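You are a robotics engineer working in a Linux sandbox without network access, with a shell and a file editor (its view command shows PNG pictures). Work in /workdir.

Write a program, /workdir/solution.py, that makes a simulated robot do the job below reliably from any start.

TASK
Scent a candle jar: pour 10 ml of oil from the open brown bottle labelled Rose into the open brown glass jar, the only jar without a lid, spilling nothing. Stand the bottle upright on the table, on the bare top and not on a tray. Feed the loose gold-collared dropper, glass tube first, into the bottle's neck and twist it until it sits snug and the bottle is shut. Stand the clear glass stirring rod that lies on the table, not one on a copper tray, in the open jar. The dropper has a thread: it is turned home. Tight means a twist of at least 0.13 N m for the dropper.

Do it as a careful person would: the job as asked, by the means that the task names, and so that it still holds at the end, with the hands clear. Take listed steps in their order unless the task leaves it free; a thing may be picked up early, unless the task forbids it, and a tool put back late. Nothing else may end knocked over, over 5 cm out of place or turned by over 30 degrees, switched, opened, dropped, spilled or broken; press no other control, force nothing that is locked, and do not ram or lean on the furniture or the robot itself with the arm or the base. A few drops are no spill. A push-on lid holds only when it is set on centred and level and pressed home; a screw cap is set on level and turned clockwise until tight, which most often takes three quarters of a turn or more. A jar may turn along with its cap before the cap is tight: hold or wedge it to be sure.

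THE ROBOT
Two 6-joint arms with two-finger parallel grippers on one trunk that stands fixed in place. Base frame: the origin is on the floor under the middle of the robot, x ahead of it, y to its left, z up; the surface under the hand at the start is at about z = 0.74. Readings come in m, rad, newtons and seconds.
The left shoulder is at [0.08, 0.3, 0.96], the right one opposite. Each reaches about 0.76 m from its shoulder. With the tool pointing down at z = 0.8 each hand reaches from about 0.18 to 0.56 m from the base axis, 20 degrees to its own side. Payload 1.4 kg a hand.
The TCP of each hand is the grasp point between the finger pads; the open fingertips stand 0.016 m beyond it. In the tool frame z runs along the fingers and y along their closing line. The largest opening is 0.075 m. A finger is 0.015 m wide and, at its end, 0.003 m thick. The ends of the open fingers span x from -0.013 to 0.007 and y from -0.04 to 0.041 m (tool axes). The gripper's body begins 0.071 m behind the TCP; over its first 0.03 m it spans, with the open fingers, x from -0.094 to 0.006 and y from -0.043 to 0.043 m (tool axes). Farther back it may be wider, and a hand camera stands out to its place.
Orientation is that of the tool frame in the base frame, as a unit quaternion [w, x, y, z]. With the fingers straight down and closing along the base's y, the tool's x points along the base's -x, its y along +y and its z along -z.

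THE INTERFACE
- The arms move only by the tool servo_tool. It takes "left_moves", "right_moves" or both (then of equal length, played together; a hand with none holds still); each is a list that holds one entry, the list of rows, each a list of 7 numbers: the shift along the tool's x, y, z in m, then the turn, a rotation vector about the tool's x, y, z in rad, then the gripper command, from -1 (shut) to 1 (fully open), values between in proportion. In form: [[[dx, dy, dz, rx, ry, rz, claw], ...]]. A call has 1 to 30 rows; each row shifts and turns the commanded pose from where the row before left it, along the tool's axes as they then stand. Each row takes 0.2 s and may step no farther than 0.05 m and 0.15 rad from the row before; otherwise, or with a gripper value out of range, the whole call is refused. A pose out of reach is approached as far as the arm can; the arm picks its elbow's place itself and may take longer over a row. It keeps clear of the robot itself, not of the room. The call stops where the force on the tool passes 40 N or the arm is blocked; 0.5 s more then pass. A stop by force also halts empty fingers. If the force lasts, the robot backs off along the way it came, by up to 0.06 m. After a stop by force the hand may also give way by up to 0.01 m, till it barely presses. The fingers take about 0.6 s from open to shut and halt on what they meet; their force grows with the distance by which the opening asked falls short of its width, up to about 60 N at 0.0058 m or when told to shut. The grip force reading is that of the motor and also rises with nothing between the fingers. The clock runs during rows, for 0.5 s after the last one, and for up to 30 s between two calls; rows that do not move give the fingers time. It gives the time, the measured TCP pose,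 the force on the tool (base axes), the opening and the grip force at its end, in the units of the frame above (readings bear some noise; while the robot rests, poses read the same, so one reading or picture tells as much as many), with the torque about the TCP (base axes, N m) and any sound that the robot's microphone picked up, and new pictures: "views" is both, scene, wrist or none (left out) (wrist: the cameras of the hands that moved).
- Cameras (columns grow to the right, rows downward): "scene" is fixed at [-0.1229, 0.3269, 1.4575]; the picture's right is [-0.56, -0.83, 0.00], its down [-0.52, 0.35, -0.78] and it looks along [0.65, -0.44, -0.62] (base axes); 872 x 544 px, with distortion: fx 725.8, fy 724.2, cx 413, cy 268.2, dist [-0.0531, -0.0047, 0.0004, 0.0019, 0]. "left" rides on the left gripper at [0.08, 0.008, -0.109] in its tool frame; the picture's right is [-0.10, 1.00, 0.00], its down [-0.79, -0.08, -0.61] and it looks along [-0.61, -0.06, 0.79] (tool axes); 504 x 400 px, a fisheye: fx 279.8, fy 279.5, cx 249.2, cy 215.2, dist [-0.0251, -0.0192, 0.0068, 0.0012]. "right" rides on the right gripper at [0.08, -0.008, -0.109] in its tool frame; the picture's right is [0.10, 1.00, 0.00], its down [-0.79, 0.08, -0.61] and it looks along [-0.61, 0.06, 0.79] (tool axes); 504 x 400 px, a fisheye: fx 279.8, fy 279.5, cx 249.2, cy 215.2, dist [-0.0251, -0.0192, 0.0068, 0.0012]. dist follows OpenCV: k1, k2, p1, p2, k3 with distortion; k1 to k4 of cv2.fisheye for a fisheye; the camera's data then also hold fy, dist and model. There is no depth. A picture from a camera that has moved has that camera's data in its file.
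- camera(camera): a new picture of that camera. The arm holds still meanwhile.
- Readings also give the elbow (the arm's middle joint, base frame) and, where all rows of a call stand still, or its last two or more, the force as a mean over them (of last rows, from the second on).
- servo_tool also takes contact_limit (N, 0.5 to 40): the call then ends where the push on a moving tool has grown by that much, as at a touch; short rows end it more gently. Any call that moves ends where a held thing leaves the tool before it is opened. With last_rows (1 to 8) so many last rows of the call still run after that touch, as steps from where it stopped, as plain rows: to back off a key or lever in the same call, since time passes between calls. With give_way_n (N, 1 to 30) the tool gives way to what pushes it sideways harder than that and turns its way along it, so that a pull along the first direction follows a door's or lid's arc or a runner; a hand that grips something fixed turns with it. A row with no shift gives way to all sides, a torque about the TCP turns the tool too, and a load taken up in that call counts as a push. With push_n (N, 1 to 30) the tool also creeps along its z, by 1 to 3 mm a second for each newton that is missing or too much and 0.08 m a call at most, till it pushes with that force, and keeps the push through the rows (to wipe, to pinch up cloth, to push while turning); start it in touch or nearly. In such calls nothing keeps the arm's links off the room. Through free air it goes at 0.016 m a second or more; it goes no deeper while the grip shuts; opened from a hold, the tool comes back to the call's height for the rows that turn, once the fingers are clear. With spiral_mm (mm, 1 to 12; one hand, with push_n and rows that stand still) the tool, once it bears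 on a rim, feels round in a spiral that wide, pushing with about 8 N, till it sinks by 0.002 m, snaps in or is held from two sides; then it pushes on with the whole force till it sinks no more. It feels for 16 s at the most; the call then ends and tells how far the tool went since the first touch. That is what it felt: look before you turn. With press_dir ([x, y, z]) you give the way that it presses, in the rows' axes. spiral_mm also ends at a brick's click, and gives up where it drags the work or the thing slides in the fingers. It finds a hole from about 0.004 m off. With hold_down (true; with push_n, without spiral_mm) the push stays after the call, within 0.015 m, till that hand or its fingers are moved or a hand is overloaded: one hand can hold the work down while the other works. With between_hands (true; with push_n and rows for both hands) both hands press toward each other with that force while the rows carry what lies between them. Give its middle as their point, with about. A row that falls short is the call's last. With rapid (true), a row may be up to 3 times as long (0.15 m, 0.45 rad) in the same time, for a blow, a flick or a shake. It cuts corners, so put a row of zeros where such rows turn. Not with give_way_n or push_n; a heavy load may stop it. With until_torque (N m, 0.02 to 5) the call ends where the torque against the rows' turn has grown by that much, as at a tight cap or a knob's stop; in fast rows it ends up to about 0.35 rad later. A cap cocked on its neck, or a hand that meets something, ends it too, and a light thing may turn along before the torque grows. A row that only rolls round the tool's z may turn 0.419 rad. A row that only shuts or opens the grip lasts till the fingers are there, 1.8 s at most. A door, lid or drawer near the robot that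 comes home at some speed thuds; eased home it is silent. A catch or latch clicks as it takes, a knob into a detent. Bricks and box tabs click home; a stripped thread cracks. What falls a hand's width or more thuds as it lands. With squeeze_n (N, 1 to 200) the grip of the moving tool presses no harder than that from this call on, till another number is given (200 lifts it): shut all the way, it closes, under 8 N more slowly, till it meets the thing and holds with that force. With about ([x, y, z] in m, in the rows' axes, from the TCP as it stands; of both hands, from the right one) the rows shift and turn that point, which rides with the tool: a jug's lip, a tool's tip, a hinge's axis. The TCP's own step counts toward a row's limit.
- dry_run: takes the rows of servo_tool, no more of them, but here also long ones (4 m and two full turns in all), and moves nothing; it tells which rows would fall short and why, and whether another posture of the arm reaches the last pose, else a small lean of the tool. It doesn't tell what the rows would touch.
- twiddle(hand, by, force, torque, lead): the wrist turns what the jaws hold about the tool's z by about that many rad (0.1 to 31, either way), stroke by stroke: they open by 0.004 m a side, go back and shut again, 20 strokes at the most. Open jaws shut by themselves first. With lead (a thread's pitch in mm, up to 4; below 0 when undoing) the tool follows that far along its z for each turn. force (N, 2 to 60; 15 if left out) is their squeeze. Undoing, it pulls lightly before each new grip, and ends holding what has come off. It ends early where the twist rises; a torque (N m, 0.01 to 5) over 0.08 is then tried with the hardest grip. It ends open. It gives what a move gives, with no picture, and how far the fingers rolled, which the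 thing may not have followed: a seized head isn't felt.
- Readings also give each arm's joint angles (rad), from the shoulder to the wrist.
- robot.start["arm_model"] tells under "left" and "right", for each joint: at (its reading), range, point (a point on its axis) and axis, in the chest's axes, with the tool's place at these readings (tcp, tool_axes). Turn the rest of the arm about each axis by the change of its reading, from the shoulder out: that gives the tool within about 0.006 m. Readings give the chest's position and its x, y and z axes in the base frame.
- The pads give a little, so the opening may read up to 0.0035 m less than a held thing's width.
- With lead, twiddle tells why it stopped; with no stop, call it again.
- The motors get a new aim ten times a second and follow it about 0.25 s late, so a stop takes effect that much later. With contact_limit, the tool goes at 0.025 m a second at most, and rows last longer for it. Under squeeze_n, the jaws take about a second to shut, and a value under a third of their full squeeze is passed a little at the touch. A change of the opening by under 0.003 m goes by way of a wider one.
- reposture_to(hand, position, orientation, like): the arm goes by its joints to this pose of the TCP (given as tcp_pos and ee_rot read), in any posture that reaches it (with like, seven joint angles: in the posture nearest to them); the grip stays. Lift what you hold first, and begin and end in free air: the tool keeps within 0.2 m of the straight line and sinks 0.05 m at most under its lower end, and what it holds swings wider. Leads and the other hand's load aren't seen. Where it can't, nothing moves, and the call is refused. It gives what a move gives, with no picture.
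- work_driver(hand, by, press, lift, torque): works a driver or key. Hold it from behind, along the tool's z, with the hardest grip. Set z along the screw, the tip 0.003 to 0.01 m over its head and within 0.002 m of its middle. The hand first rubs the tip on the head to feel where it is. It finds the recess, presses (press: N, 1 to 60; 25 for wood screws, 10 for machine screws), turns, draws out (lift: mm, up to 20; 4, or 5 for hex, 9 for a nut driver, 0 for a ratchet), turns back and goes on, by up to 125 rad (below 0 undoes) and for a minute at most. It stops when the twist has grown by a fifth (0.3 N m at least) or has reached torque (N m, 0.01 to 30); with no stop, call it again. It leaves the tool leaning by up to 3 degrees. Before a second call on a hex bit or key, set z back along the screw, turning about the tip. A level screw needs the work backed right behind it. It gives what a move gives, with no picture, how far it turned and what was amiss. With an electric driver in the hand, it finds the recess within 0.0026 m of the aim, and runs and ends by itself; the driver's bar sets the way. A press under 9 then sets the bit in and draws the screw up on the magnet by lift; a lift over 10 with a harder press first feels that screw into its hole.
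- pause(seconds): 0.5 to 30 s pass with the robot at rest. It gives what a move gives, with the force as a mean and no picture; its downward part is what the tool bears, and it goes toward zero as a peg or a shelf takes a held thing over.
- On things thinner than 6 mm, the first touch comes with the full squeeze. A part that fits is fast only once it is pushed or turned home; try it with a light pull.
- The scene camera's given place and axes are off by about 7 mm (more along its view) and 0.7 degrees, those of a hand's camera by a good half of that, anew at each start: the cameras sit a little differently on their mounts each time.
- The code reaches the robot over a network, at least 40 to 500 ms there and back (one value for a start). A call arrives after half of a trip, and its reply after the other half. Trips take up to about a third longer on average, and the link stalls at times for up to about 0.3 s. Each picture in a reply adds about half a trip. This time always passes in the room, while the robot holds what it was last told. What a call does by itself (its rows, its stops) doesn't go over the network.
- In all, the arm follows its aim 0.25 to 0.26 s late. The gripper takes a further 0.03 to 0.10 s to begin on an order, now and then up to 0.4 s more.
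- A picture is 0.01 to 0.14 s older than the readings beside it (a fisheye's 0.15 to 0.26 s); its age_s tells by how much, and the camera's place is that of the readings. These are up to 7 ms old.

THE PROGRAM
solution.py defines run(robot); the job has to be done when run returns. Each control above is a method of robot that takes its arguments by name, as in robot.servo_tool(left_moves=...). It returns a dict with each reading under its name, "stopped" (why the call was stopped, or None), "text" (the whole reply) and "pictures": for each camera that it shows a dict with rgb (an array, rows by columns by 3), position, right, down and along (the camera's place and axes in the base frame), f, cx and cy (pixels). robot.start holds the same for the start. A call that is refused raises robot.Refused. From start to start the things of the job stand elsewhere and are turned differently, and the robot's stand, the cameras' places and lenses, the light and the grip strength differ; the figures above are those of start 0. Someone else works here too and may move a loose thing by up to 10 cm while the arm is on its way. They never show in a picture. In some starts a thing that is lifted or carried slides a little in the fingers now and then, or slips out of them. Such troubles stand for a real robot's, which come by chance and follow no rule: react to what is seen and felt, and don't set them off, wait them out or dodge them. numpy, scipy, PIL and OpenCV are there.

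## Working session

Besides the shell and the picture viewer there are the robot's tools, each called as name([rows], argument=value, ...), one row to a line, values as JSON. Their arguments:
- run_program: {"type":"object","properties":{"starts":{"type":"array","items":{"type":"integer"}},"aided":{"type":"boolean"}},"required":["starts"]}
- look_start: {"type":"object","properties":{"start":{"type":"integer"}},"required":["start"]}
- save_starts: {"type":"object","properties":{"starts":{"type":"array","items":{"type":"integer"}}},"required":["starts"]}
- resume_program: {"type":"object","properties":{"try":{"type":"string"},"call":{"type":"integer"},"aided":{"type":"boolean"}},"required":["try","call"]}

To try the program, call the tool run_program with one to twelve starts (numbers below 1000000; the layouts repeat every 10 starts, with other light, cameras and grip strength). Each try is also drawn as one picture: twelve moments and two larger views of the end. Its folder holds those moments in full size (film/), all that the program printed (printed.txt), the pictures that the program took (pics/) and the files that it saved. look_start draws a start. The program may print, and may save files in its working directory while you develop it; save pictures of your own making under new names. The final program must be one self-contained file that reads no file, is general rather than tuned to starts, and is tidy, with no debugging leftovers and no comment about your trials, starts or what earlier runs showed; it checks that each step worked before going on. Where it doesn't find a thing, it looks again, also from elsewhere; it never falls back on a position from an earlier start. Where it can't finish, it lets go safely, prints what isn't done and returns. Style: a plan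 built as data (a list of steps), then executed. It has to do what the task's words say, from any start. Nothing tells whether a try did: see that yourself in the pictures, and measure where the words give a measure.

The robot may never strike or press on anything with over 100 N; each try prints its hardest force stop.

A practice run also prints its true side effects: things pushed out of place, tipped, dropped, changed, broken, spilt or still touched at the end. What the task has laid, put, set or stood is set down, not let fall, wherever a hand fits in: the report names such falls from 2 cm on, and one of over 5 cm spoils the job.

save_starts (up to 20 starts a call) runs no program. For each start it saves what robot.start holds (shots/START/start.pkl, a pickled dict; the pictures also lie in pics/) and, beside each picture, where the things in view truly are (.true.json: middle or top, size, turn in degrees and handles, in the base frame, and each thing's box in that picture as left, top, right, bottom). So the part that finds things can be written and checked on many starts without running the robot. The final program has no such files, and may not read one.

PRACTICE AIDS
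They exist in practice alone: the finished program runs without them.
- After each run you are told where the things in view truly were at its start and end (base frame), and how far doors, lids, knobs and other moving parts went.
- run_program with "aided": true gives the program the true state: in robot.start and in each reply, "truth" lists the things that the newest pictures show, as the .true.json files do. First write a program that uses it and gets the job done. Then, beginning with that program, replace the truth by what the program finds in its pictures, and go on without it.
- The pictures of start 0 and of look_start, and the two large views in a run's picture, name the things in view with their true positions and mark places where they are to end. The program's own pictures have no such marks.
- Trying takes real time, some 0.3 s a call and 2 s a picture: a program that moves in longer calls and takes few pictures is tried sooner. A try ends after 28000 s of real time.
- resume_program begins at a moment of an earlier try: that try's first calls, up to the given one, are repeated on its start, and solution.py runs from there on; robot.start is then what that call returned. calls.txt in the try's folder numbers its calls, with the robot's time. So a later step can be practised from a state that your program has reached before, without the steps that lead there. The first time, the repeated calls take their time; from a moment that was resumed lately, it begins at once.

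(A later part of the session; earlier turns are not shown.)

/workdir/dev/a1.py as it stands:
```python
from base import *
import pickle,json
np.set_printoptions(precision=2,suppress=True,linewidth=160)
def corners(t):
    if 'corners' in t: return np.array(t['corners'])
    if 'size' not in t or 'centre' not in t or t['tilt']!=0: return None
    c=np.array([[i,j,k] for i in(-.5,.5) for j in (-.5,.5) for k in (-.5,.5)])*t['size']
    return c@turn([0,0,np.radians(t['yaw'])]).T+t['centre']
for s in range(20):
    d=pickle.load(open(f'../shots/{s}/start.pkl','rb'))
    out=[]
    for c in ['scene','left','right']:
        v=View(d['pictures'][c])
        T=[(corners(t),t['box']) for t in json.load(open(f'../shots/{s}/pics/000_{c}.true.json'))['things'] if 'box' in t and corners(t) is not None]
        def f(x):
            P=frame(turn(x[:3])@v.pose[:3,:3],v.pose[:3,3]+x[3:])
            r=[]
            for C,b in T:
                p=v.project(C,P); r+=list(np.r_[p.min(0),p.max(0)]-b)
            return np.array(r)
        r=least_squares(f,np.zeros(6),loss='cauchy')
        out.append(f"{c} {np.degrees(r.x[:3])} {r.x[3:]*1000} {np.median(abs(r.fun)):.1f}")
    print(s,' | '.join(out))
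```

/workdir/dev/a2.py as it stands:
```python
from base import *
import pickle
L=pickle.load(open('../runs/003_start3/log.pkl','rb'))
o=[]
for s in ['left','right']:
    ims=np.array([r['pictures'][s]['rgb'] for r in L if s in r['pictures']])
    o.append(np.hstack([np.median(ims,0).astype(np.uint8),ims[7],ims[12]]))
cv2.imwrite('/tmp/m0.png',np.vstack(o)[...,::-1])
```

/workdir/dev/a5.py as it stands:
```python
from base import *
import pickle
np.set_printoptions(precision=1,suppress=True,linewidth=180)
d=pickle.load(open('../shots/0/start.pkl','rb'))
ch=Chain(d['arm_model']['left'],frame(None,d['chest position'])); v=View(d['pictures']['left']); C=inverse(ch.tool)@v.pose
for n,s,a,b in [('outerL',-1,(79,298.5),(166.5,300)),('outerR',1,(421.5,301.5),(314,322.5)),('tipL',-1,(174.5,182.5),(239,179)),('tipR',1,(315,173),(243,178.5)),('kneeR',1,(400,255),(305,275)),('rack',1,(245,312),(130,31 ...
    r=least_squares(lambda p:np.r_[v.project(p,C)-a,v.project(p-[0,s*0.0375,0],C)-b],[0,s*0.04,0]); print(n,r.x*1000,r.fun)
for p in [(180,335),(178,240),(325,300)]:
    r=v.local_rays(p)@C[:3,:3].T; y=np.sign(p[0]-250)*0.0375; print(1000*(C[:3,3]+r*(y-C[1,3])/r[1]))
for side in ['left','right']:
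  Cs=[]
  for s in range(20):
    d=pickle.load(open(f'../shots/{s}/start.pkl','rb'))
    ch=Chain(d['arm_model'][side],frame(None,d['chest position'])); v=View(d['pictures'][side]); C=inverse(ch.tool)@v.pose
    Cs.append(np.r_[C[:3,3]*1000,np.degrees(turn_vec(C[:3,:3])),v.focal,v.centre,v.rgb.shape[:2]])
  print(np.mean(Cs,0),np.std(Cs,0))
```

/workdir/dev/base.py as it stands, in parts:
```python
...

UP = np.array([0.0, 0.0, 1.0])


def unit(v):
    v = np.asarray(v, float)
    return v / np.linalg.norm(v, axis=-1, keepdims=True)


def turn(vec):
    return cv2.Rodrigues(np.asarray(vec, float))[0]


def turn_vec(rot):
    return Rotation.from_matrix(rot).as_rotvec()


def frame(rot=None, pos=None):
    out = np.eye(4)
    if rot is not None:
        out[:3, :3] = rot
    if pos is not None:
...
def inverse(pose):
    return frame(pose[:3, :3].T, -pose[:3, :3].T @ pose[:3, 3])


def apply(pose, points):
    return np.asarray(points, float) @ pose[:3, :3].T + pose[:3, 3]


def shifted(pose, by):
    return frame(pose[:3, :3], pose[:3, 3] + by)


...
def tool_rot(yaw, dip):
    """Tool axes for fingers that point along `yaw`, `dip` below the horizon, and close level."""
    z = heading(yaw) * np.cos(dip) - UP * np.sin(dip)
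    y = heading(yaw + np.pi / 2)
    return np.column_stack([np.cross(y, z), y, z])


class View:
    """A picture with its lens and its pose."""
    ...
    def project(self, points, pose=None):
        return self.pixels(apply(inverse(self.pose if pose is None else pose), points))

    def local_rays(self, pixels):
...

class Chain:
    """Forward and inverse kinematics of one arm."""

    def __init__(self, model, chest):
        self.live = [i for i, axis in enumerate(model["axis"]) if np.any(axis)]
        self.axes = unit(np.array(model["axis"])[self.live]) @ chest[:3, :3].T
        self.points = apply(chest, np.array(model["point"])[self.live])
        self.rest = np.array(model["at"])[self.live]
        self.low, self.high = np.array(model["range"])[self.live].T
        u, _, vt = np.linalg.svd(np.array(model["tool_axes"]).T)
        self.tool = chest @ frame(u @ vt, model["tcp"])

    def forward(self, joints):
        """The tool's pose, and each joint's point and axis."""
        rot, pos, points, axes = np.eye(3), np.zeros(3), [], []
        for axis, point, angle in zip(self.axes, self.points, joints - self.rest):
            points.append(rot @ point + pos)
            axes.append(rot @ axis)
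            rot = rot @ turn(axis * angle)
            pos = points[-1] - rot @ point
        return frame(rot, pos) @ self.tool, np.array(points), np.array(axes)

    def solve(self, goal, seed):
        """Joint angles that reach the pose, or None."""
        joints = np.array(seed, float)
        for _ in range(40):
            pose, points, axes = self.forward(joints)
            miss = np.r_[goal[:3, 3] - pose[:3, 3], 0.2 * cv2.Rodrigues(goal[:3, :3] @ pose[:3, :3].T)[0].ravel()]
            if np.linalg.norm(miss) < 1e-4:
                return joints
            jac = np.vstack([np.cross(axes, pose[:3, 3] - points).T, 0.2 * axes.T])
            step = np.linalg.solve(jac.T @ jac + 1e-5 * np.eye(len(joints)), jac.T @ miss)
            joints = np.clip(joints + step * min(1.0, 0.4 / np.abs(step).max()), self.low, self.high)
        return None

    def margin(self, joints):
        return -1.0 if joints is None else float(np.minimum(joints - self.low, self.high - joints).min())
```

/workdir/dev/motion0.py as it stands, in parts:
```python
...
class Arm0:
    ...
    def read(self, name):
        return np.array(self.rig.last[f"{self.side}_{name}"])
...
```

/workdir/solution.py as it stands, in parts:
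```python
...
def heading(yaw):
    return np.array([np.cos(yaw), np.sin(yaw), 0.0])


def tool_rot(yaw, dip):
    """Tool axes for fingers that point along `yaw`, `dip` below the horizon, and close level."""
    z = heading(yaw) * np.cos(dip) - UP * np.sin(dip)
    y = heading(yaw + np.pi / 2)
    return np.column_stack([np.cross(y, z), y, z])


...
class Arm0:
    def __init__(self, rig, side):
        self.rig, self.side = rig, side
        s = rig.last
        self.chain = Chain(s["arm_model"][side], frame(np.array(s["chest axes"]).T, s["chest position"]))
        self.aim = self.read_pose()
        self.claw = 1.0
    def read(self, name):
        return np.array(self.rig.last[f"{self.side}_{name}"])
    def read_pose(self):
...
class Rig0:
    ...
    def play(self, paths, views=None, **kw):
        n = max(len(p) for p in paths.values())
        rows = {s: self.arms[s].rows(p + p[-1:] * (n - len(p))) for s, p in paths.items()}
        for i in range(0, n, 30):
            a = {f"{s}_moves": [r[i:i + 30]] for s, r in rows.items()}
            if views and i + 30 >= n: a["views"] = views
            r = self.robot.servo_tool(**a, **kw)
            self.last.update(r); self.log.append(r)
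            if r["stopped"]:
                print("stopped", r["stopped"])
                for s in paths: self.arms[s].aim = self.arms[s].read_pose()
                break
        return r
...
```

```bash
cd /workdir/dev; cp base.py base0.py; sed -i 's/from base import/from base0 import/' ba0.py a1.py a2.py a5.py; python3 - <<'EOF'
s=open('base.py').read()
s=s[:s.index('class Chain:')]
s=s.replace('UP = np.array([0.0, 0.0, 1.0])','UP = np.array([0.0, 0.0, 1.0])\nDEG = np.pi / 180\nTABLE = 0.74\nSIDES = ("left", "right")')
s=s.replace('''def turn_vec(rot):
    return Rotation.from_matrix(rot).as_rotvec()
''','''def turn_vec(rot):
    return cv2.Rodrigues(np.ascontiguousarray(rot))[0].ravel()


def cross(a, b):
    a, b = np.asarray(a), np.asarray(b)
    return a[..., [1, 2, 0]] * b[..., [2, 0, 1]] - a[..., [2, 0, 1]] * b[..., [1, 2, 0]]
''').replace('np.cross(y, z)','cross(y, z)')
s+='''class Chain:
    """One arm's kinematics: as its motors report it, and as it truly stands."""

    OFFSET, SAG, MOUNT, BASE, LINKS = slice(0, 6), slice(6, 12), slice(12, 18), slice(18, 24), slice(24, 28)
    USUAL = np.r_[np.zeros(6), np.array([0, 0.045, 0, 0.4, 0.25, 0]) * DEG, np.zeros(16)]
    SPREAD = np.r_[np.array([1, 1, 1, 4, 2, 2.5, 0.01, 0.02, 0.05, 0.25, 0.2, 0.01]) * DEG,
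                   [0.35 * DEG] * 3, [0.0035] * 3, np.array([0.25, 0.7, 0.01]) * DEG, [0.002, 0.002, 0.005],
                   [0.0015] * 4]
    BACKLASH = np.array([0.15, 0.05, 0.02, 0.02, 0.04, 0.05]) * DEG
    MASSES = np.array([0.1, 1.47, 0.98, 0.47, 0.4, 0.6])

    def __init__(self, model, chest):
        self.live = [i for i, axis in enumerate(model["axis"]) if np.any(axis)]
        self.axes = unit(np.array(model["axis"])[self.live]) @ chest[:3, :3].T
        self.points = apply(chest, np.array(model["point"])[self.live])
        self.rest = np.array(model["at"])[self.live]
        self.low, self.high = np.array(model["range"])[self.live].T
        u, _, vt = np.linalg.svd(np.array(model["tool_axes"]).T)
        self.tool = chest @ frame(u @ vt, model["tcp"])
        self.errors = self.USUAL.copy()

    def reported(self, joints):
        """The tool's pose, and each joint's point and axis, by the motors' reckoning."""
        rot, pos, points, axes = np.eye(3), np.zeros(3), [], []
        for axis, point, angle in zip(self.axes, self.points, joints - self.rest):
            points.append(rot @ point + pos)
            axes.append(rot @ axis)
            rot = rot @ turn(axis * angle)
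            pos = points[-1] - rot @ point
        return frame(rot, pos) @ self.tool, np.array(points), np.array(axes)

    def load(self, joints):
        tool, points, axes = self.reported(joints)
        centres = (points + np.vstack([points[1:], apply(tool, [-0.044, 0, -0.05])])) / 2
        beyond = np.cumsum(self.MASSES[::-1])[::-1, None]
        moment = np.cumsum((centres * self.MASSES[:, None])[::-1], 0)[::-1] - beyond * points
        return np.sum(axes * cross(moment, -9.81 * UP), 1)

    def actual(self, joints, play=0.0):
        """Like `reported`, with the errors that the survey has found."""
        errors = self.errors
        tool, points, axes = self.reported(joints + errors[self.OFFSET] + errors[self.SAG] * self.load(joints) + play)
        lean = turn(errors[self.BASE][:3])
        base = frame(lean, points[0] - lean @ points[0] + errors[self.BASE][3:])
        tool = shifted(tool, errors[self.LINKS] @ unit(np.diff(points[1:], axis=0)))
        return base @ tool, apply(base, points), axes @ lean.T

    def solve(self, goal, seed, forward=None):
        """Joint angles that bring the tool to the pose, or None."""
        joints, before = np.array(seed, float), np.inf
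        for count in range(40):
            pose, points, axes = (forward or self.actual)(joints)
            miss = np.r_[goal[:3, 3] - pose[:3, 3], 0.2 * turn_vec(goal[:3, :3] @ pose[:3, :3].T)]
            size = np.linalg.norm(miss)
            if size < 5e-5:
                return joints
            if count > 8 and size > 0.98 * before:
                break
            jac = np.vstack([cross(axes, pose[:3, 3] - points).T, 0.2 * axes.T])
            step = np.linalg.solve(jac.T @ jac + 1e-5 * np.eye(6), jac.T @ miss)
            joints = np.clip(joints + step * min(1.0, 0.4 / np.abs(step).max()), self.low - 0.1, self.high + 0.1)
            before = size
        return None

    def margin(self, joints):
        return -1.0 if joints is None else float(np.minimum(joints - self.low, self.high - joints).min())
'''
open('base.py','w').write(s)
EOF
cat > survey.py <<'EOF'
from base import *  # DEV


class Plan:
    """A picture redrawn as seen straight from above, at the height of the table."""

    PITCH = 0.0015
    CORNER = np.array([0.1, -0.7])
    SHAPE = (560, 930)
    GRID = np.dstack([*(np.indices(SHAPE) * PITCH + CORNER[:, None, None]), np.full(SHAPE, TABLE)])

    def __init__(self, view):
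        self.view, self.pose = view, view.pose.copy()
        grey = cv2.cvtColor(view.rgb, cv2.COLOR_RGB2GRAY).astype(np.float32)
        dark = (cv2.blur(grey, (3, 3)) < 0.5 * np.percentile(grey, 75)).astype(np.uint8)
        dark = cv2.dilate(cv2.morphologyEx(dark, cv2.MORPH_OPEN, np.ones((9, 9))), np.ones((5, 5)))
        pixels = view.project(self.GRID).astype(np.float32)
        flat = cv2.remap(np.log(grey + 20), pixels, None, cv2.INTER_LINEAR, borderMode=cv2.BORDER_REPLICATE)
        seen = cv2.remap(1 - dark, pixels, None, cv2.INTER_NEAREST)
        seen &= np.sum((self.GRID - self.pose[:3, 3]) ** 2, -1) < 0.0032 * view.focal[0] * (self.pose[2, 3] - TABLE)
        self.detail = cv2.GaussianBlur(flat, (0, 0), 0.9) - cv2.GaussianBlur(flat, (0, 0), 4)
        self.usable = cv2.erode(seen, np.ones((21, 21)), borderValue=0) & (cv2.blur(abs(self.detail), (15, 15)) > 0.01)

    def rays(self, cells):
        points = np.c_[cells[:, ::-1] * self.PITCH + self.CORNER, np.full(len(cells), TABLE)]
        return unit(apply(inverse(self.pose), points))

    @staticmethod
    def track(first, second, cells, half, reach):
        """Where patches of the first drawing lie in the second."""
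        found, edge = [], half + reach
        for x, y in cells.astype(int):
            window = second[max(y - edge, 0):y + edge + 1, max(x - edge, 0):x + edge + 1]
            if min(window.shape) <= 2 * edge:
                continue
            score = cv2.matchTemplate(window, first[y - half:y + half + 1, x - half:x + half + 1], cv2.TM_CCOEFF_NORMED)
            _, best, _, (i, j) = cv2.minMaxLoc(score)
            if best < 0.65 or min(i, j) == 0 or max(i, j) == 2 * reach:
                continue
            s = score[j - 1:j + 2, i - 1:i + 2].astype(float)
            mixed = (s[2, 2] + s[0, 0] - s[0, 2] - s[2, 0]) / 4
            curve = np.array([[s[1, 2] + s[1, 0] - 2 * best, mixed], [mixed, s[2, 1] + s[0, 1] - 2 * best]])
            if np.linalg.eigvalsh(curve)[1] < -0.02:
                fine = np.linalg.solve(curve, [s[1, 0] - s[1, 2], s[0, 1] - s[2, 1]]) / 2
                found.append([[x, y], fine + [x + i - reach, y + j - reach]])
        return np.array(found, float).reshape(-1, 2, 2).transpose(1, 0, 2)

    def match(self, other):
        """Pairs of rays, one of each camera, that meet the same spots of the table; or None."""
        cells = cv2.goodFeaturesToTrack(self.detail, 120, 0.02, 9, mask=self.usable & other.usable, blockSize=9)
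        if cells is None:
            return None
        warp = np.eye(3)
        for half, reach, slack in ((13, 34, 1.5), (10, 4, 0.5)):
            second = cv2.warpPerspective(other.detail, warp, self.SHAPE[::-1], flags=cv2.INTER_CUBIC | cv2.WARP_INVERSE_MAP)
            here, there = self.track(self.detail, second, cells[:, 0], half, reach)
            if len(here) < 12:
                return None
            there = cv2.perspectiveTransform(there[None].copy(), warp)[0]
            warp, good = cv2.findHomography(here.copy(), there, cv2.RANSAC, slack)
            if warp is None or good.sum() < 12:
                return None
        good = good.ravel() > 0
        return (self.rays(here[good]), other.rays(there[good])) if good.mean() > 0.4 else None


class Survey:
    """Finds the errors of both arms and all cameras from the flat print that the pictures share."""

    PLAY = np.array([0.08, 0.05, 0.05, 0.08, 0.08, 0.08]) * DEG
    SCENE = np.r_[[0.7 * DEG] * 3, [0.008] * 3]
    PRINT = TABLE + 0.0005

    def __init__(self, chains, mounts):
        self.chains, self.given_mounts = chains, mounts
        self.views, self.plans, self.pairs, self.tips = [], [], [], {}

    def mount(self, side):
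        error = self.chains[side].errors[Chain.MOUNT]
        return self.given_mounts[side] @ frame(turn(error[:3]), error[3:])

    def place(self, view):
        """Sets the view's pose; gives its change with the arm's errors and with its own."""
        if view.side is None:
            view.pose = frame(turn(view.own[:3]) @ view.given[:3, :3], view.given[:3, 3] + view.own[3:])
            return np.hstack([np.zeros((6, len(Chain.USUAL))), np.eye(6)])
        chain = self.chains[view.side]
        view.tool, points, axes = chain.actual(view.joints, view.play + view.own)
        view.pose = view.tool @ self.mount(view.side)
        rot, pos, zero = view.pose[:3, :3], view.pose[:3, 3], np.zeros((3, 3))
        joints = np.vstack([axes.T, cross(axes, pos - points).T])
        base = np.block([[np.eye(3), zero], [cross(np.eye(3), pos - points[0]).T, np.eye(3)]])
        links = np.vstack([np.zeros((3, 4)), unit(np.diff(points[1:], axis=0)).T])
        return np.hstack([joints, joints * chain.load(view.joints), np.block([[rot, zero], [zero, rot]]), base, links, joints])

    def view(self, picture, side=None, joints=None, play=0.0):
        view = View(picture)
        view.side, view.given, view.own, view.play = side, view.pose, np.zeros(6), play
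        if side:
            chain = self.chains[side]
            exact = chain.solve(view.given @ inverse(self.given_mounts[side]), joints, chain.reported)
            view.joints = joints if exact is None else exact
        self.place(view)
        return view

    def add(self, *views):
        """Ties the views to earlier ones and fits all errors anew."""
        for view in views:
            plan = Plan(view)
            shared = np.array([cv2.countNonZero(plan.usable & other.usable) for other in self.plans])
            view.ties = 0
            for index in np.argsort(-shared)[:5]:
                rays = plan.match(self.plans[index]) if shared[index] > 1000 else None
                if rays is not None:
                    self.pairs.append((len(self.views), index, *rays))
                    view.ties += len(rays[0])
            self.views.append(view)
            self.plans.append(plan)
        for scale in (30, 10, 3, 1, 0.5, 0.3, 0.3):
            self.refine(scale)

    def footprints(self, view, rays):
        """Where rays meet the table, how that changes with the camera's pose, and a pixel's size there."""
        rays = rays @ view.pose[:3, :3].T
        reach = rays * ((self.PRINT - view.pose[2, 3]) / rays[:, 2:])
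        slide = np.eye(3)[:2] - (rays[:, :2] / rays[:, 2:])[..., None] * UP
        swing = cross(np.eye(3), reach[:, None]).transpose(0, 2, 1)
        size = np.linalg.norm(reach, axis=1) / np.sqrt(abs(rays[:, 2])) / view.focal[0]
        return (view.pose[:3, 3] + reach)[:, :2], np.concatenate([slide @ swing, slide], -1), size

    def refine(self, scale):
        """One Gauss-Newton step; matches that miss by over `scale` pixels count less."""
        count = len(Chain.USUAL)
        arm_slots = {"left": np.arange(count), "right": count + np.arange(count), None: np.arange(count)}
        spread = np.concatenate([Chain.SPREAD] * 2 + [self.PLAY if v.side else self.SCENE for v in self.views])
        state = np.concatenate([self.chains[s].errors - Chain.USUAL for s in SIDES] + [v.own for v in self.views])
        normal, slope = np.diag(spread ** -2.0), state / spread ** 2
        change = np.zeros((6 * len(self.views), len(state)))
        for i, view in enumerate(self.views):
            change[6 * i:6 * i + 6, np.r_[arm_slots[view.side], 2 * count + 6 * i + np.arange(6)]] = self.place(view)
        pose_normal, pose_slope = np.zeros((len(change), len(change))), np.zeros(len(change))
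        for i, j, first, second in self.pairs:
            ends = [self.footprints(self.views[k], rays) for k, rays in ((i, first), (j, second))]
            miss, size = ends[0][0] - ends[1][0], np.hypot(ends[0][2], ends[1][2])
            jac = np.concatenate([ends[0][1], -ends[1][1]], -1)
            for column, k, end in zip((5, 11), (i, j), ends):
                jac[..., column] -= miss * ((end[2] / size) ** 2 / (self.views[k].pose[2, 3] - TABLE))[:, None]
            pixels = np.linalg.norm(miss, axis=1) / size
            weight = 1 / (size * max(0.3, 0.2 * scale) * (1 + (pixels / scale) ** 2))
            jac, slots = (jac * weight[:, None, None]).reshape(-1, 12), np.r_[6 * i:6 * i + 6, 6 * j:6 * j + 6]
            pose_normal[np.ix_(slots, slots)] += jac.T @ jac
            pose_slope[slots] += jac.T @ (miss * weight[:, None]).ravel()
        normal += change.T @ pose_normal @ change
        slope += change.T @ pose_slope
        for side, (view, points, pixels) in self.tips.items():
            mount, slots = self.mount(side), arm_slots[side][Chain.MOUNT]
            at = view.project(points, mount).ravel()
            jac = np.array([view.project(points, mount @ frame(turn(d[:3]), d[3:])).ravel() - at for d in np.eye(6) * 1e-4]).T / 1e-4
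            normal[np.ix_(slots, slots)] += jac.T @ jac / 0.5 ** 2
            slope[slots] += jac.T @ (at - pixels.ravel()) / 0.5 ** 2
        step = -np.linalg.solve(normal, slope)
        for side in SIDES:
            self.chains[side].errors += step[arm_slots[side]]
        for view, own in zip(self.views, step[2 * count:].reshape(-1, 6)):
            view.own = view.own + own
            self.place(view)
EOF
cat > a6.py <<'EOF'
from survey import *
import pickle,sys,time
np.set_printoptions(precision=2,suppress=True,linewidth=200)
def rp(r,s): return frame(Rotation.from_quat(np.roll(r[s+'_ee_rot'],-1)).as_matrix(),r[s+'_tcp_pos'])
for run in sys.argv[1:]:
    L=pickle.load(open(f'../runs/{run}/log.pkl','rb'))
    ch={s:Chain(L[0]['arm_model'][s],frame(None,L[0]['chest position'])) for s in SIDES}
    S=Survey(ch,{s:inverse(rp(L[0],s))@View(L[0]['pictures'][s]).pose for s in SIDES})
    S.add(S.view(L[0]['pictures']['scene']))
    for k,r in enumerate(L[:16]):
        t=time.time()
        vs=[S.view(r['pictures'][s],s,np.array(r[s+'_joint angles'])[ch[s].live],-Chain.BACKLASH*np.sign(np.array(r[s+'_joint angles'])-L[max(k-1,0)][s+'_joint angles'])[ch[s].live]) for s in SIDES]
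        P=[v.pose for v in vs]
        S.add(*vs)
        if k<8 or k>13: print(k,[(v.ties,round(np.linalg.norm(turn_vec(p[:3,:3].T@v.pose[:3,:3]))/DEG,2).item(),round(1000*np.linalg.norm((p-v.pose)[:3,3]),1).item()) for p,v in zip(P,vs)],round(time.time()-t,1))
    for s in SIDES: e=ch[s].errors; print(s,e[:6]/DEG,e[12:15]/DEG,e[15:18]*1000,e[18:20]/DEG,e[21:]*1000)
    print(S.views[0].own[:3]/DEG,S.views[0].own[3:]*1000)
EOF
python3 a6.py 003_start3 003_start4 003_start8
cat > a7.py <<'EOF'
from survey import *
import pickle
np.set_printoptions(precision=2,suppress=True,linewidth=200)
def rp(r,s): return frame(Rotation.from_quat(np.roll(r[s+'_ee_rot'],-1)).as_matrix(),r[s+'_tcp_pos'])
def tip(grey,at):
    x,y=np.round(at).astype(int); h=28; z=4
    w=cv2.resize(cv2.GaussianBlur(grey,(0,0),0.6)[y-h:y+h,x-h:x+h],None,fx=z,fy=z,interpolation=cv2.INTER_CUBIC)
    m=(w<(np.percentile(w,3)+np.median(w))/2).astype(np.uint8)
    n,lab,st,_=cv2.connectedComponentsWithStats(m)
    r,c=np.nonzero(lab==1+st[1:,4].argmax()); k=r<r.min()+3*z
    return (np.array([c[k].mean(),r.min()])+0.5)/z-0.5+[x-h,y-h]
for run in ['003_start3','003_start4','003_start8']:
  L=pickle.load(open(f'../runs/{run}/log.pkl','rb'))
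  for s in SIDES:
    v=View(L[0]['pictures'][s]); C=inverse(rp(L[0],s))@v.pose
    g=np.median([r['pictures'][s]['rgb'].mean(-1) for r in L],0).astype(np.float32)
    p=v.project([[0.005,-0.039,0.016],[0.005,0.039,0.016]],C)
    t=np.array([tip(g,a) for a in p]); r=v.local_rays(t)@C[:3,:3].T
    print(run,s,(t-p).ravel())
EOF
python3 a7.py
```

```text
0 [(0, 0.0, 0.0), (0, 0.0, 0.0)] 0.3
1 [(44, 1.3, 3.3), (21, 10.67, 21.4)] 0.4
2 [(78, 0.44, 1.9), (51, 9.4, 20.9)] 0.5
3 [(151, 0.24, 1.1), (0, 2.01, 1.1)] 0.6
4 [(190, 0.22, 1.2), (0, 0.12, 0.4)] 0.6
5 [(190, 0.1, 0.1), (0, 0.0, 0.0)] 0.8
6 [(178, 0.11, 0.6), (0, 0.0, 0.0)] 0.7
7 [(215, 0.21, 1.1), (60, 1.68, 5.4)] 0.7
14 [(207, 0.07, 0.6), (196, 20.23, 48.6)] 1.2
15 [(0, 0.0, 0.0), (23, 1.39, 4.7)] 0.9
left [ 0.01  0.09  0.19 -0.22  0.35 -1.62] [-0.03 -0.12  0.02] [-2.7  -1.37  0.8 ] [ 0.07 -0.79] [-0.    0.   -2.95  0.66 -0.5  -0.12  0.45]
right [-0.29 -0.16 -0.88 -4.91 -1.43  3.21] [-0.03  0.08  0.21] [-2.36 -1.55 -7.26] [ 0.15 -0.11] [-0.25 -0.38  0.64 -0.49 -0.6  -1.15 -0.28]
[-0.61  0.15 -0.  ] [4.05 6.03 0.21]
0 [(39, 5.74, 11.2), (31, 3.88, 9.2)] 0.3
1 [(102, 1.63, 8.6), (53, 2.24, 26.6)] 0.4
2 [(144, 1.1, 6.5), (0, 0.05, 3.7)] 0.5
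3 [(208, 1.98, 7.4), (123, 10.71, 21.7)] 0.6
4 [(174, 1.93, 7.7), (76, 8.72, 18.3)] 0.7
5 [(196, 0.36, 7.5), (147, 4.39, 18.6)] 0.9
6 [(171, 0.29, 2.8), (137, 0.68, 11.1)] 1.2
7 [(176, 0.27, 2.0), (110, 2.78, 7.5)] 1.0
14 [(184, 0.38, 2.9), (234, 0.45, 7.0)] 1.3
15 [(0, 0.06, 0.2), (146, 0.48, 1.8)] 1.0
left [-1.19 -0.13 -0.02  6.5  -0.26  1.81] [-0.48 -0.23 -0.2 ] [ 0.07 -2.47 -1.86] [-0.31 -0.58] [ 0.75  0.1  -4.13  2.    2.    1.52  0.84]
right [-1.11 -0.52 -5.37  9.12 -0.65 -1.55] [-0.36  0.21 -0.1 ] [ 3.48 -1.83 -1.72] [ 0.64 -0.41] [ -0.21  -0.32 -18.69   1.53  -9.29   2.93  -1.49]
[ 0.4  -0.15  0.27] [-8.7   3.57 21.98]
0 [(0, 0.0, 0.0), (50, 1.42, 1.4)] 0.3
1 [(38, 2.79, 15.0), (118, 0.26, 5.4)] 0.4
2 [(83, 0.29, 3.2), (185, 0.2, 2.5)] 0.5
3 [(149, 0.49, 3.0), (325, 0.22, 1.4)] 0.7
4 [(166, 0.49, 2.5), (175, 0.23, 1.0)] 0.8
5 [(231, 0.13, 0.9), (295, 0.2, 0.9)] 1.3
6 [(173, 0.04, 1.1), (249, 0.05, 0.6)] 0.8
7 [(234, 0.17, 0.2), (333, 0.1, 0.5)] 0.8
14 [(207, 0.1, 0.7), (428, 0.07, 0.3)] 1.3
15 [(0, 0.0, 0.0), (204, 0.06, 0.1)] 1.0
left [ 0.02  0.85 -0.38  0.92 -2.85 -1.25] [-0.26 -0.04 -0.02] [ 0.79  6.57 -2.83] [ 0.07 -1.31] [ 0.   -0.   -3.73  0.6   0.12 -0.58  0.32]
right [-0.48 -0.23 -0.06 -0.12 -1.2   0.09] [-0.09 -0.16 -0.2 ] [2.64 2.14 4.49] [-0.13 -0.47] [-0.25 -0.24 -1.95 -0.13  0.09 -0.2   0.15]
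[-0.23 -0.01  0.42] [4.02 3.9  0.15]
003_start3 left [3.39 3.42 7.71 3.1 ]
003_start3 right [5.9  2.61 2.91 1.92]
003_start4 left [-1.46 -0.71  2.02 -0.87]
003_start4 right [-4.52 -2.03 -0.92 -2.27]
003_start8 left [ -0.59 -14.3   -0.56 -14.86]
003_start8 right [-7.2  -4.94 -1.   -3.79]
```

```bash
cd /workdir/dev; python3 - <<'EOF'
s=open('survey.py').read()
a=s.index('    def add(self, *views):'); b=s.index('    def footprints')
s=s[:a]+'''    def add(self, *views):
        """Ties the views to earlier ones and fits all errors anew."""
        found = []
        for view in views:
            plan = Plan(view)
            shared = np.array([cv2.countNonZero(plan.usable & other.usable) for other in self.plans])
            for index in np.argsort(-shared)[:5]:
                rays = plan.match(self.plans[index]) if shared[index] > 1000 else None
                if rays is not None:
                    found.append((len(self.views), index, *rays))
            self.views.append(view)
            self.plans.append(plan)
        for pair in sorted(found, key=lambda pair: -len(pair[2])):
            self.tie(pair)

    def tie(self, pair):
        """Keeps a pair of views' matches if they agree with all that is known."""
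        state, before = self.state(), self.refine()
        self.pairs.append(pair)
        for scale in (100, 100, 3, 0.5, 0.3):
            after = self.refine(scale)
        if after - before > 35 + 0.5 * len(pair[2]):
            self.pairs.pop()
            self.restore(state)

    def tied(self, side):
        """How many of this hand's views are tied to others."""
        return len({k for pair in self.pairs for k in pair[:2] if self.views[k].side == side})

    def state(self):
        return np.concatenate([self.chains[s].errors - Chain.USUAL for s in SIDES] + [v.own for v in self.views])

    def restore(self, state):
        count = 2 * len(Chain.USUAL)
        for side, errors in zip(SIDES, state[:count].reshape(2, -1)):
            self.chains[side].errors = Chain.USUAL + errors
        for view, own in zip(self.views, state[count:].reshape(-1, 6)):
            view.own = own
            self.place(view)

'''+s[b:]
s=s.replace('''"""Sets the view's pose; gives its change with the arm's errors and with its own."""''','''"""Sets the view's pose, and how that changes with the arm's errors and with its own."""''')
s=s.replace('''            return np.hstack([np.zeros((6, len(Chain.USUAL))), np.eye(6)])''','''            view.change = np.hstack([np.zeros((6, len(Chain.USUAL))), np.eye(6)])
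            return''')
s=s.replace("        return np.hstack([joints, joints * chain.load(view.joints), np.block([[rot, zero], [zero, rot]]), base, links, joints])",
"        mount = np.block([[rot, zero], [zero, rot]])\n        view.change = np.hstack([joints, joints * chain.load(view.joints), mount, base, links, joints])")
s=s.replace('''def refine(self, scale):
        """One Gauss-Newton step; matches that miss by over `scale` pixels count less."""''','''def refine(self, newest_scale=0.3):
        """One robust Gauss-Newton step; gives the misfit before it."""''')
s=s.replace('''        state = np.concatenate([self.chains[s].errors - Chain.USUAL for s in SIDES] + [v.own for v in self.views])
        normal, slope = np.diag(spread ** -2.0), state / spread ** 2''','''        state = self.state()
        normal, slope, misfit = np.diag(spread ** -2.0), state / spread ** 2, np.sum((state / spread) ** 2)''')
s=s.replace("np.arange(6)]] = self.place(view)","np.arange(6)]] = view.change")
s=s.replace("        for i, j, first, second in self.pairs:\n","        for (i, j, first, second), scale in zip(self.pairs, [0.3] * (len(self.pairs) - 1) + [newest_scale]):\n")
s=s.replace("            weight = 1 / (size * max(0.3, 0.2 * scale) * (1 + (pixels / scale) ** 2))\n","            weight = 1 / (0.3 * size * np.sqrt(1 + (pixels / scale) ** 2))\n            misfit += np.sum(np.log1p((pixels / 0.3) ** 2))\n")
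a=s.index("        step = -np.linalg.solve(normal, slope)")
s=s[:a]+'''            misfit += np.sum((at - pixels.ravel()) ** 2) / 0.5 ** 2
        self.restore(state - np.linalg.solve(normal, slope))
        return misfit
'''
s=s.replace("if len(here) < 12:","if len(here) < 16:").replace("good.sum() < 12","good.sum() < 16")
open('survey.py','w').write(s)
s=open('a6.py').read()
s=s.replace("v.ties","sum(len(p[2]) for p in S.pairs if S.views[p[0]] is v)").replace("if k<8 or k>13","if k in(1,2,3,5,7,14)")
s+='''    from a7 import tip
    for s in SIDES:
        v=View(L[0]['pictures'][s]); C=S.mount(s)
        g=np.median([r['pictures'][s]['rgb'].mean(-1) for r in L],0).astype(np.float32)
        p=v.project([[0.005,-0.039,0.016],[0.005,0.039,0.016]],C)
        print('tip resid',s,(np.array([tip(g,a) for a in p])-p).ravel())
'''
open('a6.py','w').write(s)
s=open('a7.py').read(); open('a7.py','w').write(s[:s.index('for run in')])
EOF
python3 a6.py 003_start3 003_start4 003_start8
```

```text
1 [(44, 1.29, 3.3), (0, 0.0, 0.0)] 0.4
2 [(83, 0.47, 2.0), (59, 6.67, 31.5)] 0.7
3 [(151, 0.24, 1.1), (0, 0.0, 0.0)] 1.0
5 [(188, 0.11, 0.1), (0, 0.0, 0.0)] 1.3
7 [(225, 0.2, 1.1), (0, 0.0, 0.0)] 2.2
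14 [(208, 0.06, 0.6), (52, 0.53, 10.1)] 3.4
left [ 0.01  0.08  0.15 -0.21  0.36 -1.61] [-0.03 -0.12  0.02] [-2.72 -1.41  0.85] [ 0.07 -0.73] [-0.   -0.   -3.08  0.75 -0.52 -0.32  0.49]
right [-0.17 -0.47  2.63 -6.92 -1.96  2.9 ] [-0.35  0.06  0.13] [-0.58 -0.1   0.56] [-0.1  -0.05] [-1.41 -1.14 -3.4  -1.07 -3.71 -0.05 -0.15]
[-0.56  0.77  0.67] [22.64 18.2  11.47]
tip resid left [-1.57  1.16  1.76  0.71]
tip resid right [5.49 4.1  1.93 3.64]
1 [(103, 0.6, 4.2), (0, 0.1, 2.8)] 0.5
2 [(141, 0.39, 4.1), (0, 0.3, 3.6)] 0.6
3 [(188, 0.22, 1.7), (83, 0.7, 5.8)] 1.8
5 [(182, 0.16, 1.6), (89, 0.16, 1.6)] 1.9
7 [(195, 0.3, 1.8), (148, 0.14, 0.4)] 3.3
14 [(179, 0.29, 1.4), (197, 0.17, 0.4)] 5.1
left [-1.25 -0.15 -0.06  6.48 -0.25  1.77] [-0.49 -0.22 -0.23] [ 0.14 -1.43 -1.16] [-0.3  -0.53] [ 1.62  0.58 -5.85 -0.32 -0.05  0.81  0.64]
right [ 0.    0.61 -0.36  4.97 -1.41 -0.57] [-0.42  0.09  0.01] [1.43 0.2  0.25] [-0.06 -0.88] [-0.64 -1.   -4.61  0.15 -0.69  0.79  0.52]
[ 0.52 -0.17  0.26] [-15.64   6.76  11.39]
tip resid left [-2.87 -0.91  1.51 -1.77]
tip resid right [-1.36  0.32  1.94  0.2 ]
1 [(38, 2.78, 15.1), (115, 0.36, 5.5)] 0.6
2 [(84, 0.34, 3.3), (183, 0.19, 2.5)] 1.3
3 [(154, 0.48, 2.9), (314, 0.23, 1.2)] 1.3
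5 [(225, 0.14, 0.8), (293, 0.2, 0.9)] 2.5
7 [(239, 0.18, 0.2), (333, 0.1, 0.5)] 3.5
14 [(202, 0.11, 0.8), (427, 0.08, 0.3)] 4.8
left [ 0.03  0.87 -0.41  0.93 -2.85 -1.25] [-0.26 -0.04 -0.02] [ 0.77  6.58 -2.84] [ 0.08 -1.31] [ 0.    0.   -3.79  0.64  0.07 -0.57  0.36]
right [-0.47 -0.21 -0.06 -0.11 -1.21  0.1 ] [-0.09 -0.16 -0.2 ] [2.65 2.14 4.51] [-0.13 -0.49] [-0.25 -0.24 -2.07 -0.12  0.12 -0.27  0.09]
[-0.23 -0.01  0.42] [4.02 3.92 0.1 ]
tip resid left [-0.97 -1.74  2.22 -2.23]
tip resid right [-1.09  0.89  0.83  1.31]
```

```bash
cd /workdir/dev; cat > motion.py <<'EOF'
from survey import *  # DEV

WIDE = 0.075


class Trouble(Exception):
    """A step has not worked."""


def blend(start, end, share):
    rot = start[:3, :3] @ turn(share * turn_vec(start[:3, :3].T @ end[:3, :3]))
    return frame(rot, start[:3, 3] + share * (end[:3, 3] - start[:3, 3]))


def apart(first, second):
    """Distance and angle between two poses."""
    return np.linalg.norm(first[:3, 3] - second[:3, 3]), np.linalg.norm(turn_vec(first[:3, :3].T @ second[:3, :3]))


def line(start, end, step=0.015, swing=0.08):
    distance, angle = apart(start, end)
    count = max(1, int(np.ceil(max(distance / step, angle / swing))))
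    return [blend(start, end, (i + 1) / count) for i in range(count)]


def turned(pose, point, vec):
    rot = turn(vec)
    return frame(rot, point - rot @ point) @ pose


def hand_balls(opening):
    """Balls (x, y, z, radius) in the tool frame that cover the gripper and its camera."""
    half = opening / 2
    side = np.array([[0, half + 0.002, 0.011, 0.005], [-0.004, half + 0.003, -0.004, 0.008],
                     [-0.003, half + 0.007, -0.024, 0.011], [-0.02, half + 0.005, -0.024, 0.009],
                     [-0.006, half + 0.012, -0.052, 0.016], [-0.04, half + 0.01, -0.052, 0.015],
                     [-0.014, 0.032, -0.085, 0.02], [-0.044, 0.032, -0.085, 0.022], [-0.076, 0.032, -0.085, 0.02]])
    middle = [[-0.014, 0, -0.085, 0.02], [-0.076, 0, -0.085, 0.02], [-0.044, 0, -0.125, 0.036], [-0.044, 0, -0.17, 0.04],
              [0.03, 0, -0.125, 0.012], [0.087, 0, -0.118, 0.02]]
    return np.vstack([side, side * [1, -1, 1, 1], middle])


class Arm:
    def __init__(self, side, start):
        self.side, self.sign = side, 1 if side == "left" else -1
        self.chain = Chain(start["arm_model"][side], frame(np.array(start["chest axes"]).T, start["chest position"]))
        self.joints, self.play = self.chain.rest, np.zeros(6)
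        self.opening, self.burden = WIDE, np.zeros((0, 4))
        self.read(start)
        self.aim = self.joints

    def read(self, reply):
        def get(name):
            return np.array(reply[f"{self.side}_{name}"])

        self.reading = frame(Rotation.from_quat(np.roll(get("ee_rot"), -1)).as_matrix(), get("tcp_pos"))
        self.width, self.force, self.torque = float(get("grip_width")), get("contact_force"), get("wrist_torque")
        coarse = get("joint angles")[self.chain.live]
        joints = self.chain.solve(self.reading, coarse, self.chain.reported)
        joints = coarse if joints is None else joints
        self.play = np.clip(self.play - (joints - self.joints), -Chain.BACKLASH, Chain.BACKLASH)
        self.joints = joints

    def pose(self):
        return self.chain.actual(self.joints, self.play)[0]

    def aimed_pose(self):
        return self.chain.actual(self.aim)[0]

    def reach(self, pose):
        """The posture for a pose that is farthest from the joints' ends, or None."""
        found = [self.chain.solve(pose, self.chain.rest)]
        if self.chain.margin(found[0]) < 0:
            found.append(self.chain.solve(pose, self.joints))
        best = max(found, key=self.chain.margin)
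        return best if self.chain.margin(best) > 0.01 else None

    def follow(self, poses, joints=None):
        """Postures along a row of poses, or None."""
        path = [self.aim if joints is None else joints]
        for pose in poses:
            path.append(self.chain.solve(pose, path[-1]))
            if self.chain.margin(path[-1]) < 0:
                return None
        return path[1:]

    def balls(self, joints, opening=None, laden=True):
        tool, points, _ = self.chain.actual(joints)
        hand = hand_balls(max(self.opening, self.width) if opening is None else opening)
        hand = np.vstack([hand, self.burden]) if laden else hand
        links = np.vstack([np.linspace(points[1], points[2], 4), np.linspace(points[2], points[3], 5)[1:], points[4]])
        return np.vstack([np.c_[apply(tool, hand[:, :3]), hand[:, 3]], np.c_[links, np.full(len(links), 0.04)]])

    def row(self, joints):
        step = inverse(self.chain.reported(self.aim)[0]) @ self.chain.reported(joints)[0]
        self.aim = joints
        return [float(v) for v in (*step[:3, 3], *turn_vec(step[:3, :3]), np.clip(2 * self.opening / WIDE - 1, -1, 1))]


def gap(first, second):
    """The least room between two sets of balls."""
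    return float((np.linalg.norm(first[:, None, :3] - second[:, :3], axis=-1) - first[:, 3:] - second[:, 3]).min())


def room(balls, posts):
    """The least room between balls and the table or upright cylinders (x, y, radius, top) on it."""
    least = (balls[:, 2] - balls[:, 3]).min() - TABLE
    for x, y, radius, top in posts:
        beside, above = np.hypot(balls[:, 0] - x, balls[:, 1] - y) - radius, balls[:, 2] - top
        least = min(least, (np.hypot(np.maximum(beside, 0), np.maximum(above, 0)) - balls[:, 3]).min())
    return float(least)


class Rig:
    """The robot, moved in true coordinates."""

    def __init__(self, robot):
        self.robot, self.posts = robot, {}
        self.arms = {side: Arm(side, robot.start) for side in SIDES}
        mounts = {side: inverse(arm.reading) @ View(robot.start["pictures"][side]).pose for side, arm in self.arms.items()}
        self.survey = Survey({side: arm.chain for side, arm in self.arms.items()}, mounts)
        self.reply = robot.start

    def other(self, arm):
        return self.arms["right" if arm.side == "left" else "left"]

    def call(self, control, **arguments):
        self.reply = getattr(self.robot, control)(**arguments)
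        for arm in self.arms.values():
            arm.read(self.reply)
        return self.reply

    def view(self, picture, camera):
        arm = self.arms.get(camera)
        return self.survey.view(picture, camera, arm.joints, arm.play) if arm else self.survey.view(picture)

    def look(self, camera, tie=False):
        view = self.view(self.robot.camera(camera=camera)["pictures"][camera], camera)
        if tie:
            self.survey.add(view)
        return view

    def play(self, paths, **options):
        """Runs the arms through their postures together; gives the reason if they were stopped."""
        count = max(map(len, paths.values()))
        rows = {arm: [] for arm in paths}
        for i in range(count):
            ends = {arm: (arm.aim, path[min(i, len(path) - 1)]) for arm, path in paths.items()}
            spans = [apart(*(arm.chain.reported(q)[0] for q in pair)) for arm, pair in ends.items()]
            parts = max(1, int(np.ceil(np.max(np.array(spans) / [0.04, 0.13]))))
            for arm, (start, end) in ends.items():
                rows[arm] += [arm.row(q) for q in np.linspace(start, end, parts + 1)[1:]]
        for i in range(0, max(map(len, rows.values())), 30):
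            stopped = self.call("servo_tool", **{f"{arm.side}_moves": [rows[arm][i:i + 30]] for arm in paths}, **options)["stopped"]
            if stopped:
                for arm in paths:
                    arm.aim = arm.joints
                return stopped
        return None

    def glide(self, arm, *goals, step=0.015, swing=0.08, **options):
        """Moves the tool along straight lines through the goals."""
        starts = [arm.aimed_pose(), *goals]
        path = arm.follow([pose for start, end in zip(starts, goals) for pose in line(start, end, step, swing)])
        if path is None:
            raise Trouble(f"the {arm.side} hand cannot reach along its way")
        return self.play({arm: path}, **options)

    def settle(self, arm, goal, within=0.001, tries=3):
        """Takes out what the soft joints have left of the way to the goal."""
        for _ in range(tries):
            distance, angle = apart(arm.pose(), goal)
            wanted = arm.chain.solve(goal, arm.joints)
            if wanted is None or distance + 0.05 * angle < within:
                break
            aim = arm.aim + 0.8 * (wanted - arm.joints - arm.play)
            self.play({arm: [np.clip(np.clip(aim, wanted - 0.04, wanted + 0.04), arm.chain.low, arm.chain.high)]})

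    def grip(self, arm, opening, **options):
        arm.opening = opening
        self.play({arm: [arm.aim] * 2}, **options)
        return arm.width

    def clearance(self, arm, joints, opening=None, laden=True, ignore=()):
        balls, other = arm.balls(joints, opening, laden), self.other(arm)
        posts = [post for name, post in self.posts.items() if name not in ignore]
        return min(room(balls, posts), gap(balls, other.balls(other.joints)))

    def route(self, arm, goal):
        """Postures that lead clear of everything to the goal posture, or None."""
        def raised(joints, height):
            pose = arm.chain.actual(joints)[0]
            for lift in (height, height / 2):
                found = arm.chain.solve(shifted(pose, lift * UP), joints)
                if found is not None:
                    return np.clip(found, arm.chain.low + 0.02, arm.chain.high - 0.02)
            return joints

        need = min(0.025, self.clearance(arm, arm.aim) - 0.002, self.clearance(arm, goal) - 0.002)
        detours = [[], [raised((arm.aim + goal) / 2, 0.06)]] + [[raised(arm.aim, h), raised(goal, h)] for h in (0.06, 0.12, 0.2)]
        detours += [[raised(arm.aim, h), raised(arm.chain.rest, 0.1), raised(goal, h)] for h in (0.0, 0.1)]
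        for detour in detours:
            stops, path = [arm.aim, *detour, goal], []
            for start, end in zip(stops, stops[1:]):
                path += list(np.linspace(start, end, 2 + int(np.max(abs(end - start) / [0.06, 0.08, 0.1, 0.1, 0.1, 0.11])))[1:])
            if all(self.clearance(arm, joints) > need for joints in path):
                return path
        return None

    def travel(self, arm, goal):
        """Goes to a pose or a posture by any clear way."""
        joints = arm.reach(goal) if np.ndim(goal) == 2 else goal
        path = None if joints is None else self.route(arm, joints)
        if path is None:
            raise Trouble(f"the {arm.side} hand finds no clear way")
        stopped = self.play({arm: path + path[-1:]})
        if stopped:
            raise Trouble(f"the {arm.side} hand was stopped on its way: {stopped}")
EOF
cat > build.py <<'EOF'
import sys
out=[]
for f in sys.argv[1:]:
    out.append(''.join(l for l in open(f'/workdir/dev/{f}.py') if '# DEV' not in l).strip('\n'))
open('/workdir/solution.py','w').write('\n\n\n'.join(out)+'\n')
EOF
cat > k1.py <<'EOF'
from motion import *
import pickle
np.set_printoptions(precision=2,suppress=True,linewidth=200)
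d=pickle.load(open('../shots/0/start.pkl','rb'))
L,R=Arm('left',d),Arm('right',d)
print('pour: rows yaw; cols (dip,dir rel to yaw)')
for jar in [(0.548,0.195),(0.598,0.045),(0.548,0.095)]:
  print(jar)
  for yaw in [-90,-70,-50,-30,-10,10]:
    o=[]
    for dip in [30,40]:
      for rel in [-90,-70,-50,-30,0,30,50,70,90]:
        B=frame(None,[jar[0],jar[1],0.85-0.09]); T=B@frame(tool_rot(yaw*DEG,dip*DEG),[0,0,0.04])
        lip=np.array([*jar,0.85]); ax=heading((yaw+rel+90)*DEG)
        poses=[shifted(turned(T,lip,ax*t*DEG),UP*0.1*max(0,1-t/70)) for t in range(0,111,10)]
        q=L.reach(poses[0]); p=None if q is None else L.follow(poses,q)
        o.append('  -  ' if p is None else f'{min(map(L.chain.margin,p)):.2f} ')
      o.append('| ')
    print(f'{yaw:4d}',''.join(o))
for spot in [(0.3,0.0),(0.36,0.0),(0.36,0.08),(0.36,0.16),(0.36,-0.08),(0.42,0.0),(0.45,0.23)]:
  print(spot)
  for arm,dip,h in [(L,30,0.04),(L,40,0.03),(R,20,0.083),(R,30,0.083),(R,20,0.16)]:
    ok=[y for y in range(-180,180,10) if arm.chain.margin(arm.reach(frame(tool_rot(y*DEG,dip*DEG),[*spot,TABLE+h])))>0.04]
    print('  ',arm.side,dip,h,''.join('#' if y in ok else ('|' if y%90==0 else '.') for y in range(-180,180,10)))
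EOF
python3 k1.py
```

```text
pour: rows yaw; cols (dip,dir rel to yaw)
(0.548, 0.195)
 -90   -    -    -  0.11   -    -    -    -    -  |   -    -    -  0.07   -    -    -    -    -  | 
 -70   -  0.00 0.05 0.57   -    -    -    -    -  |   -    -  0.00 0.40   -    -    -    -    -  | 
 -50   -  0.06 0.35 0.33   -    -    -    -    -  |   -  0.01 0.33   -    -    -    -    -    -  | 
 -30   -  0.14 0.35   -    -    -    -  0.07   -  |   -  0.05 0.21   -    -    -    -    -    -  | 
 -10   -  0.28   -    -    -    -  0.04 0.27   -  |   -  0.11   -    -    -    -    -  0.12   -  | 
  10   -    -    -    -    -    -  0.38 0.12   -  |   -    -    -    -    -    -  0.22 0.04   -  | 
(0.598, 0.045)
 -90   -    -    -    -    -    -    -    -    -  |   -    -    -    -    -    -    -    -    -  | 
 -70 0.02 0.04 0.19   -    -    -    -    -    -  |   -  0.01 0.14   -    -    -    -    -    -  | 
 -50 0.00 0.10 0.43   -    -    -    -    -    -  |   -  0.03 0.26   -    -    -    -    -    -  | 
 -30 0.03 0.21   -    -    -    -    -  0.28 0.03 | 0.02 0.08   -    -    -    -    -  0.12   -  | 
 -10   -  0.11   -    -    -    -    -  0.14 0.01 |   -    -    -    -    -    -    -  0.05 0.01 | 
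  10   -    -    -    -    -    -  0.36 0.06 0.00 |   -    -    -    -    -    -  0.33 0.02   -  | 
(0.548, 0.095)
 -90   -    -    -  0.33   -    -    -    -    -  |   -    -    -  0.32   -    -    -    -    -  | 
 -70   -  0.03 0.17 0.53   -    -    -    -    -  |   -  0.01 0.12 0.32   -    -    -    -    -  | 
 -50   -  0.09 0.44   -    -    -    -    -    -  |   -  0.03 0.27   -    -    -    -    -    -  | 
 -30   -  0.21 0.29   -    -    -    -  0.21   -  |   -  0.08   -    -    -    -    -  0.04   -  | 
 -10   -  0.12   -    -    -    -  0.33 0.16   -  |   -    -    -    -    -    -    -  0.06   -  | 
  10   -    -    -    -    -    -  0.45 0.07   -  |   -    -    -    -    -    -  0.34 0.02   -  | 
(0.3, 0.0)
   left 30 0.04 |....#################.....|........
   left 40 0.03 |...###################....|........
   right 20 0.083 |........|......###############.....
   right 30 0.083 |........|.....#################....
   right 20 0.16 |........|......###############.....
(0.36, 0.0)
   left 30 0.04 |....##################....|........
   left 40 0.03 |....##################....|........
   right 20 0.083 |........|.....################.....
   right 30 0.083 |........|....##################....
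   right 20 0.16 |........|.....################.....
(0.36, 0.08)
   left 30 0.04 |.....#################....|........
   left 40 0.03 |.....##################...|........
   right 20 0.083 |........|.....#################....
   right 30 0.083 |........|.....#################....
   right 20 0.16 |........|......################....
(0.36, 0.16)
   left 30 0.04 |.......################...|........
   left 40 0.03 |......##################..|........
   right 20 0.083 |........|.......###############....
   right 30 0.083 |........|.......###############....
   right 20 0.16 |........|.......###############....
(0.36, -0.08)
   left 30 0.04 |...##################.....|........
   left 40 0.03 |...###################....|........
   right 20 0.083 |........|....################......
   right 30 0.083 |........|....#################.....
   right 20 0.16 |........|....################......
(0.42, 0.0)
   left 30 0.04 |.....#################....|........
   left 40 0.03 |....###################...|........
   right 20 0.083 |........|....#################.....
   right 30 0.083 |........|....#################.....
   right 20 0.16 |........|.....###############......
(0.45, 0.23)
   left 30 0.04 |........#################.|........
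   left 40 0.03 |.......###################|........
   right 20 0.083 |........|........###########.......
   right 30 0.083 |........|........|##########.......
   right 20 0.16 |........|........|##########.......
```

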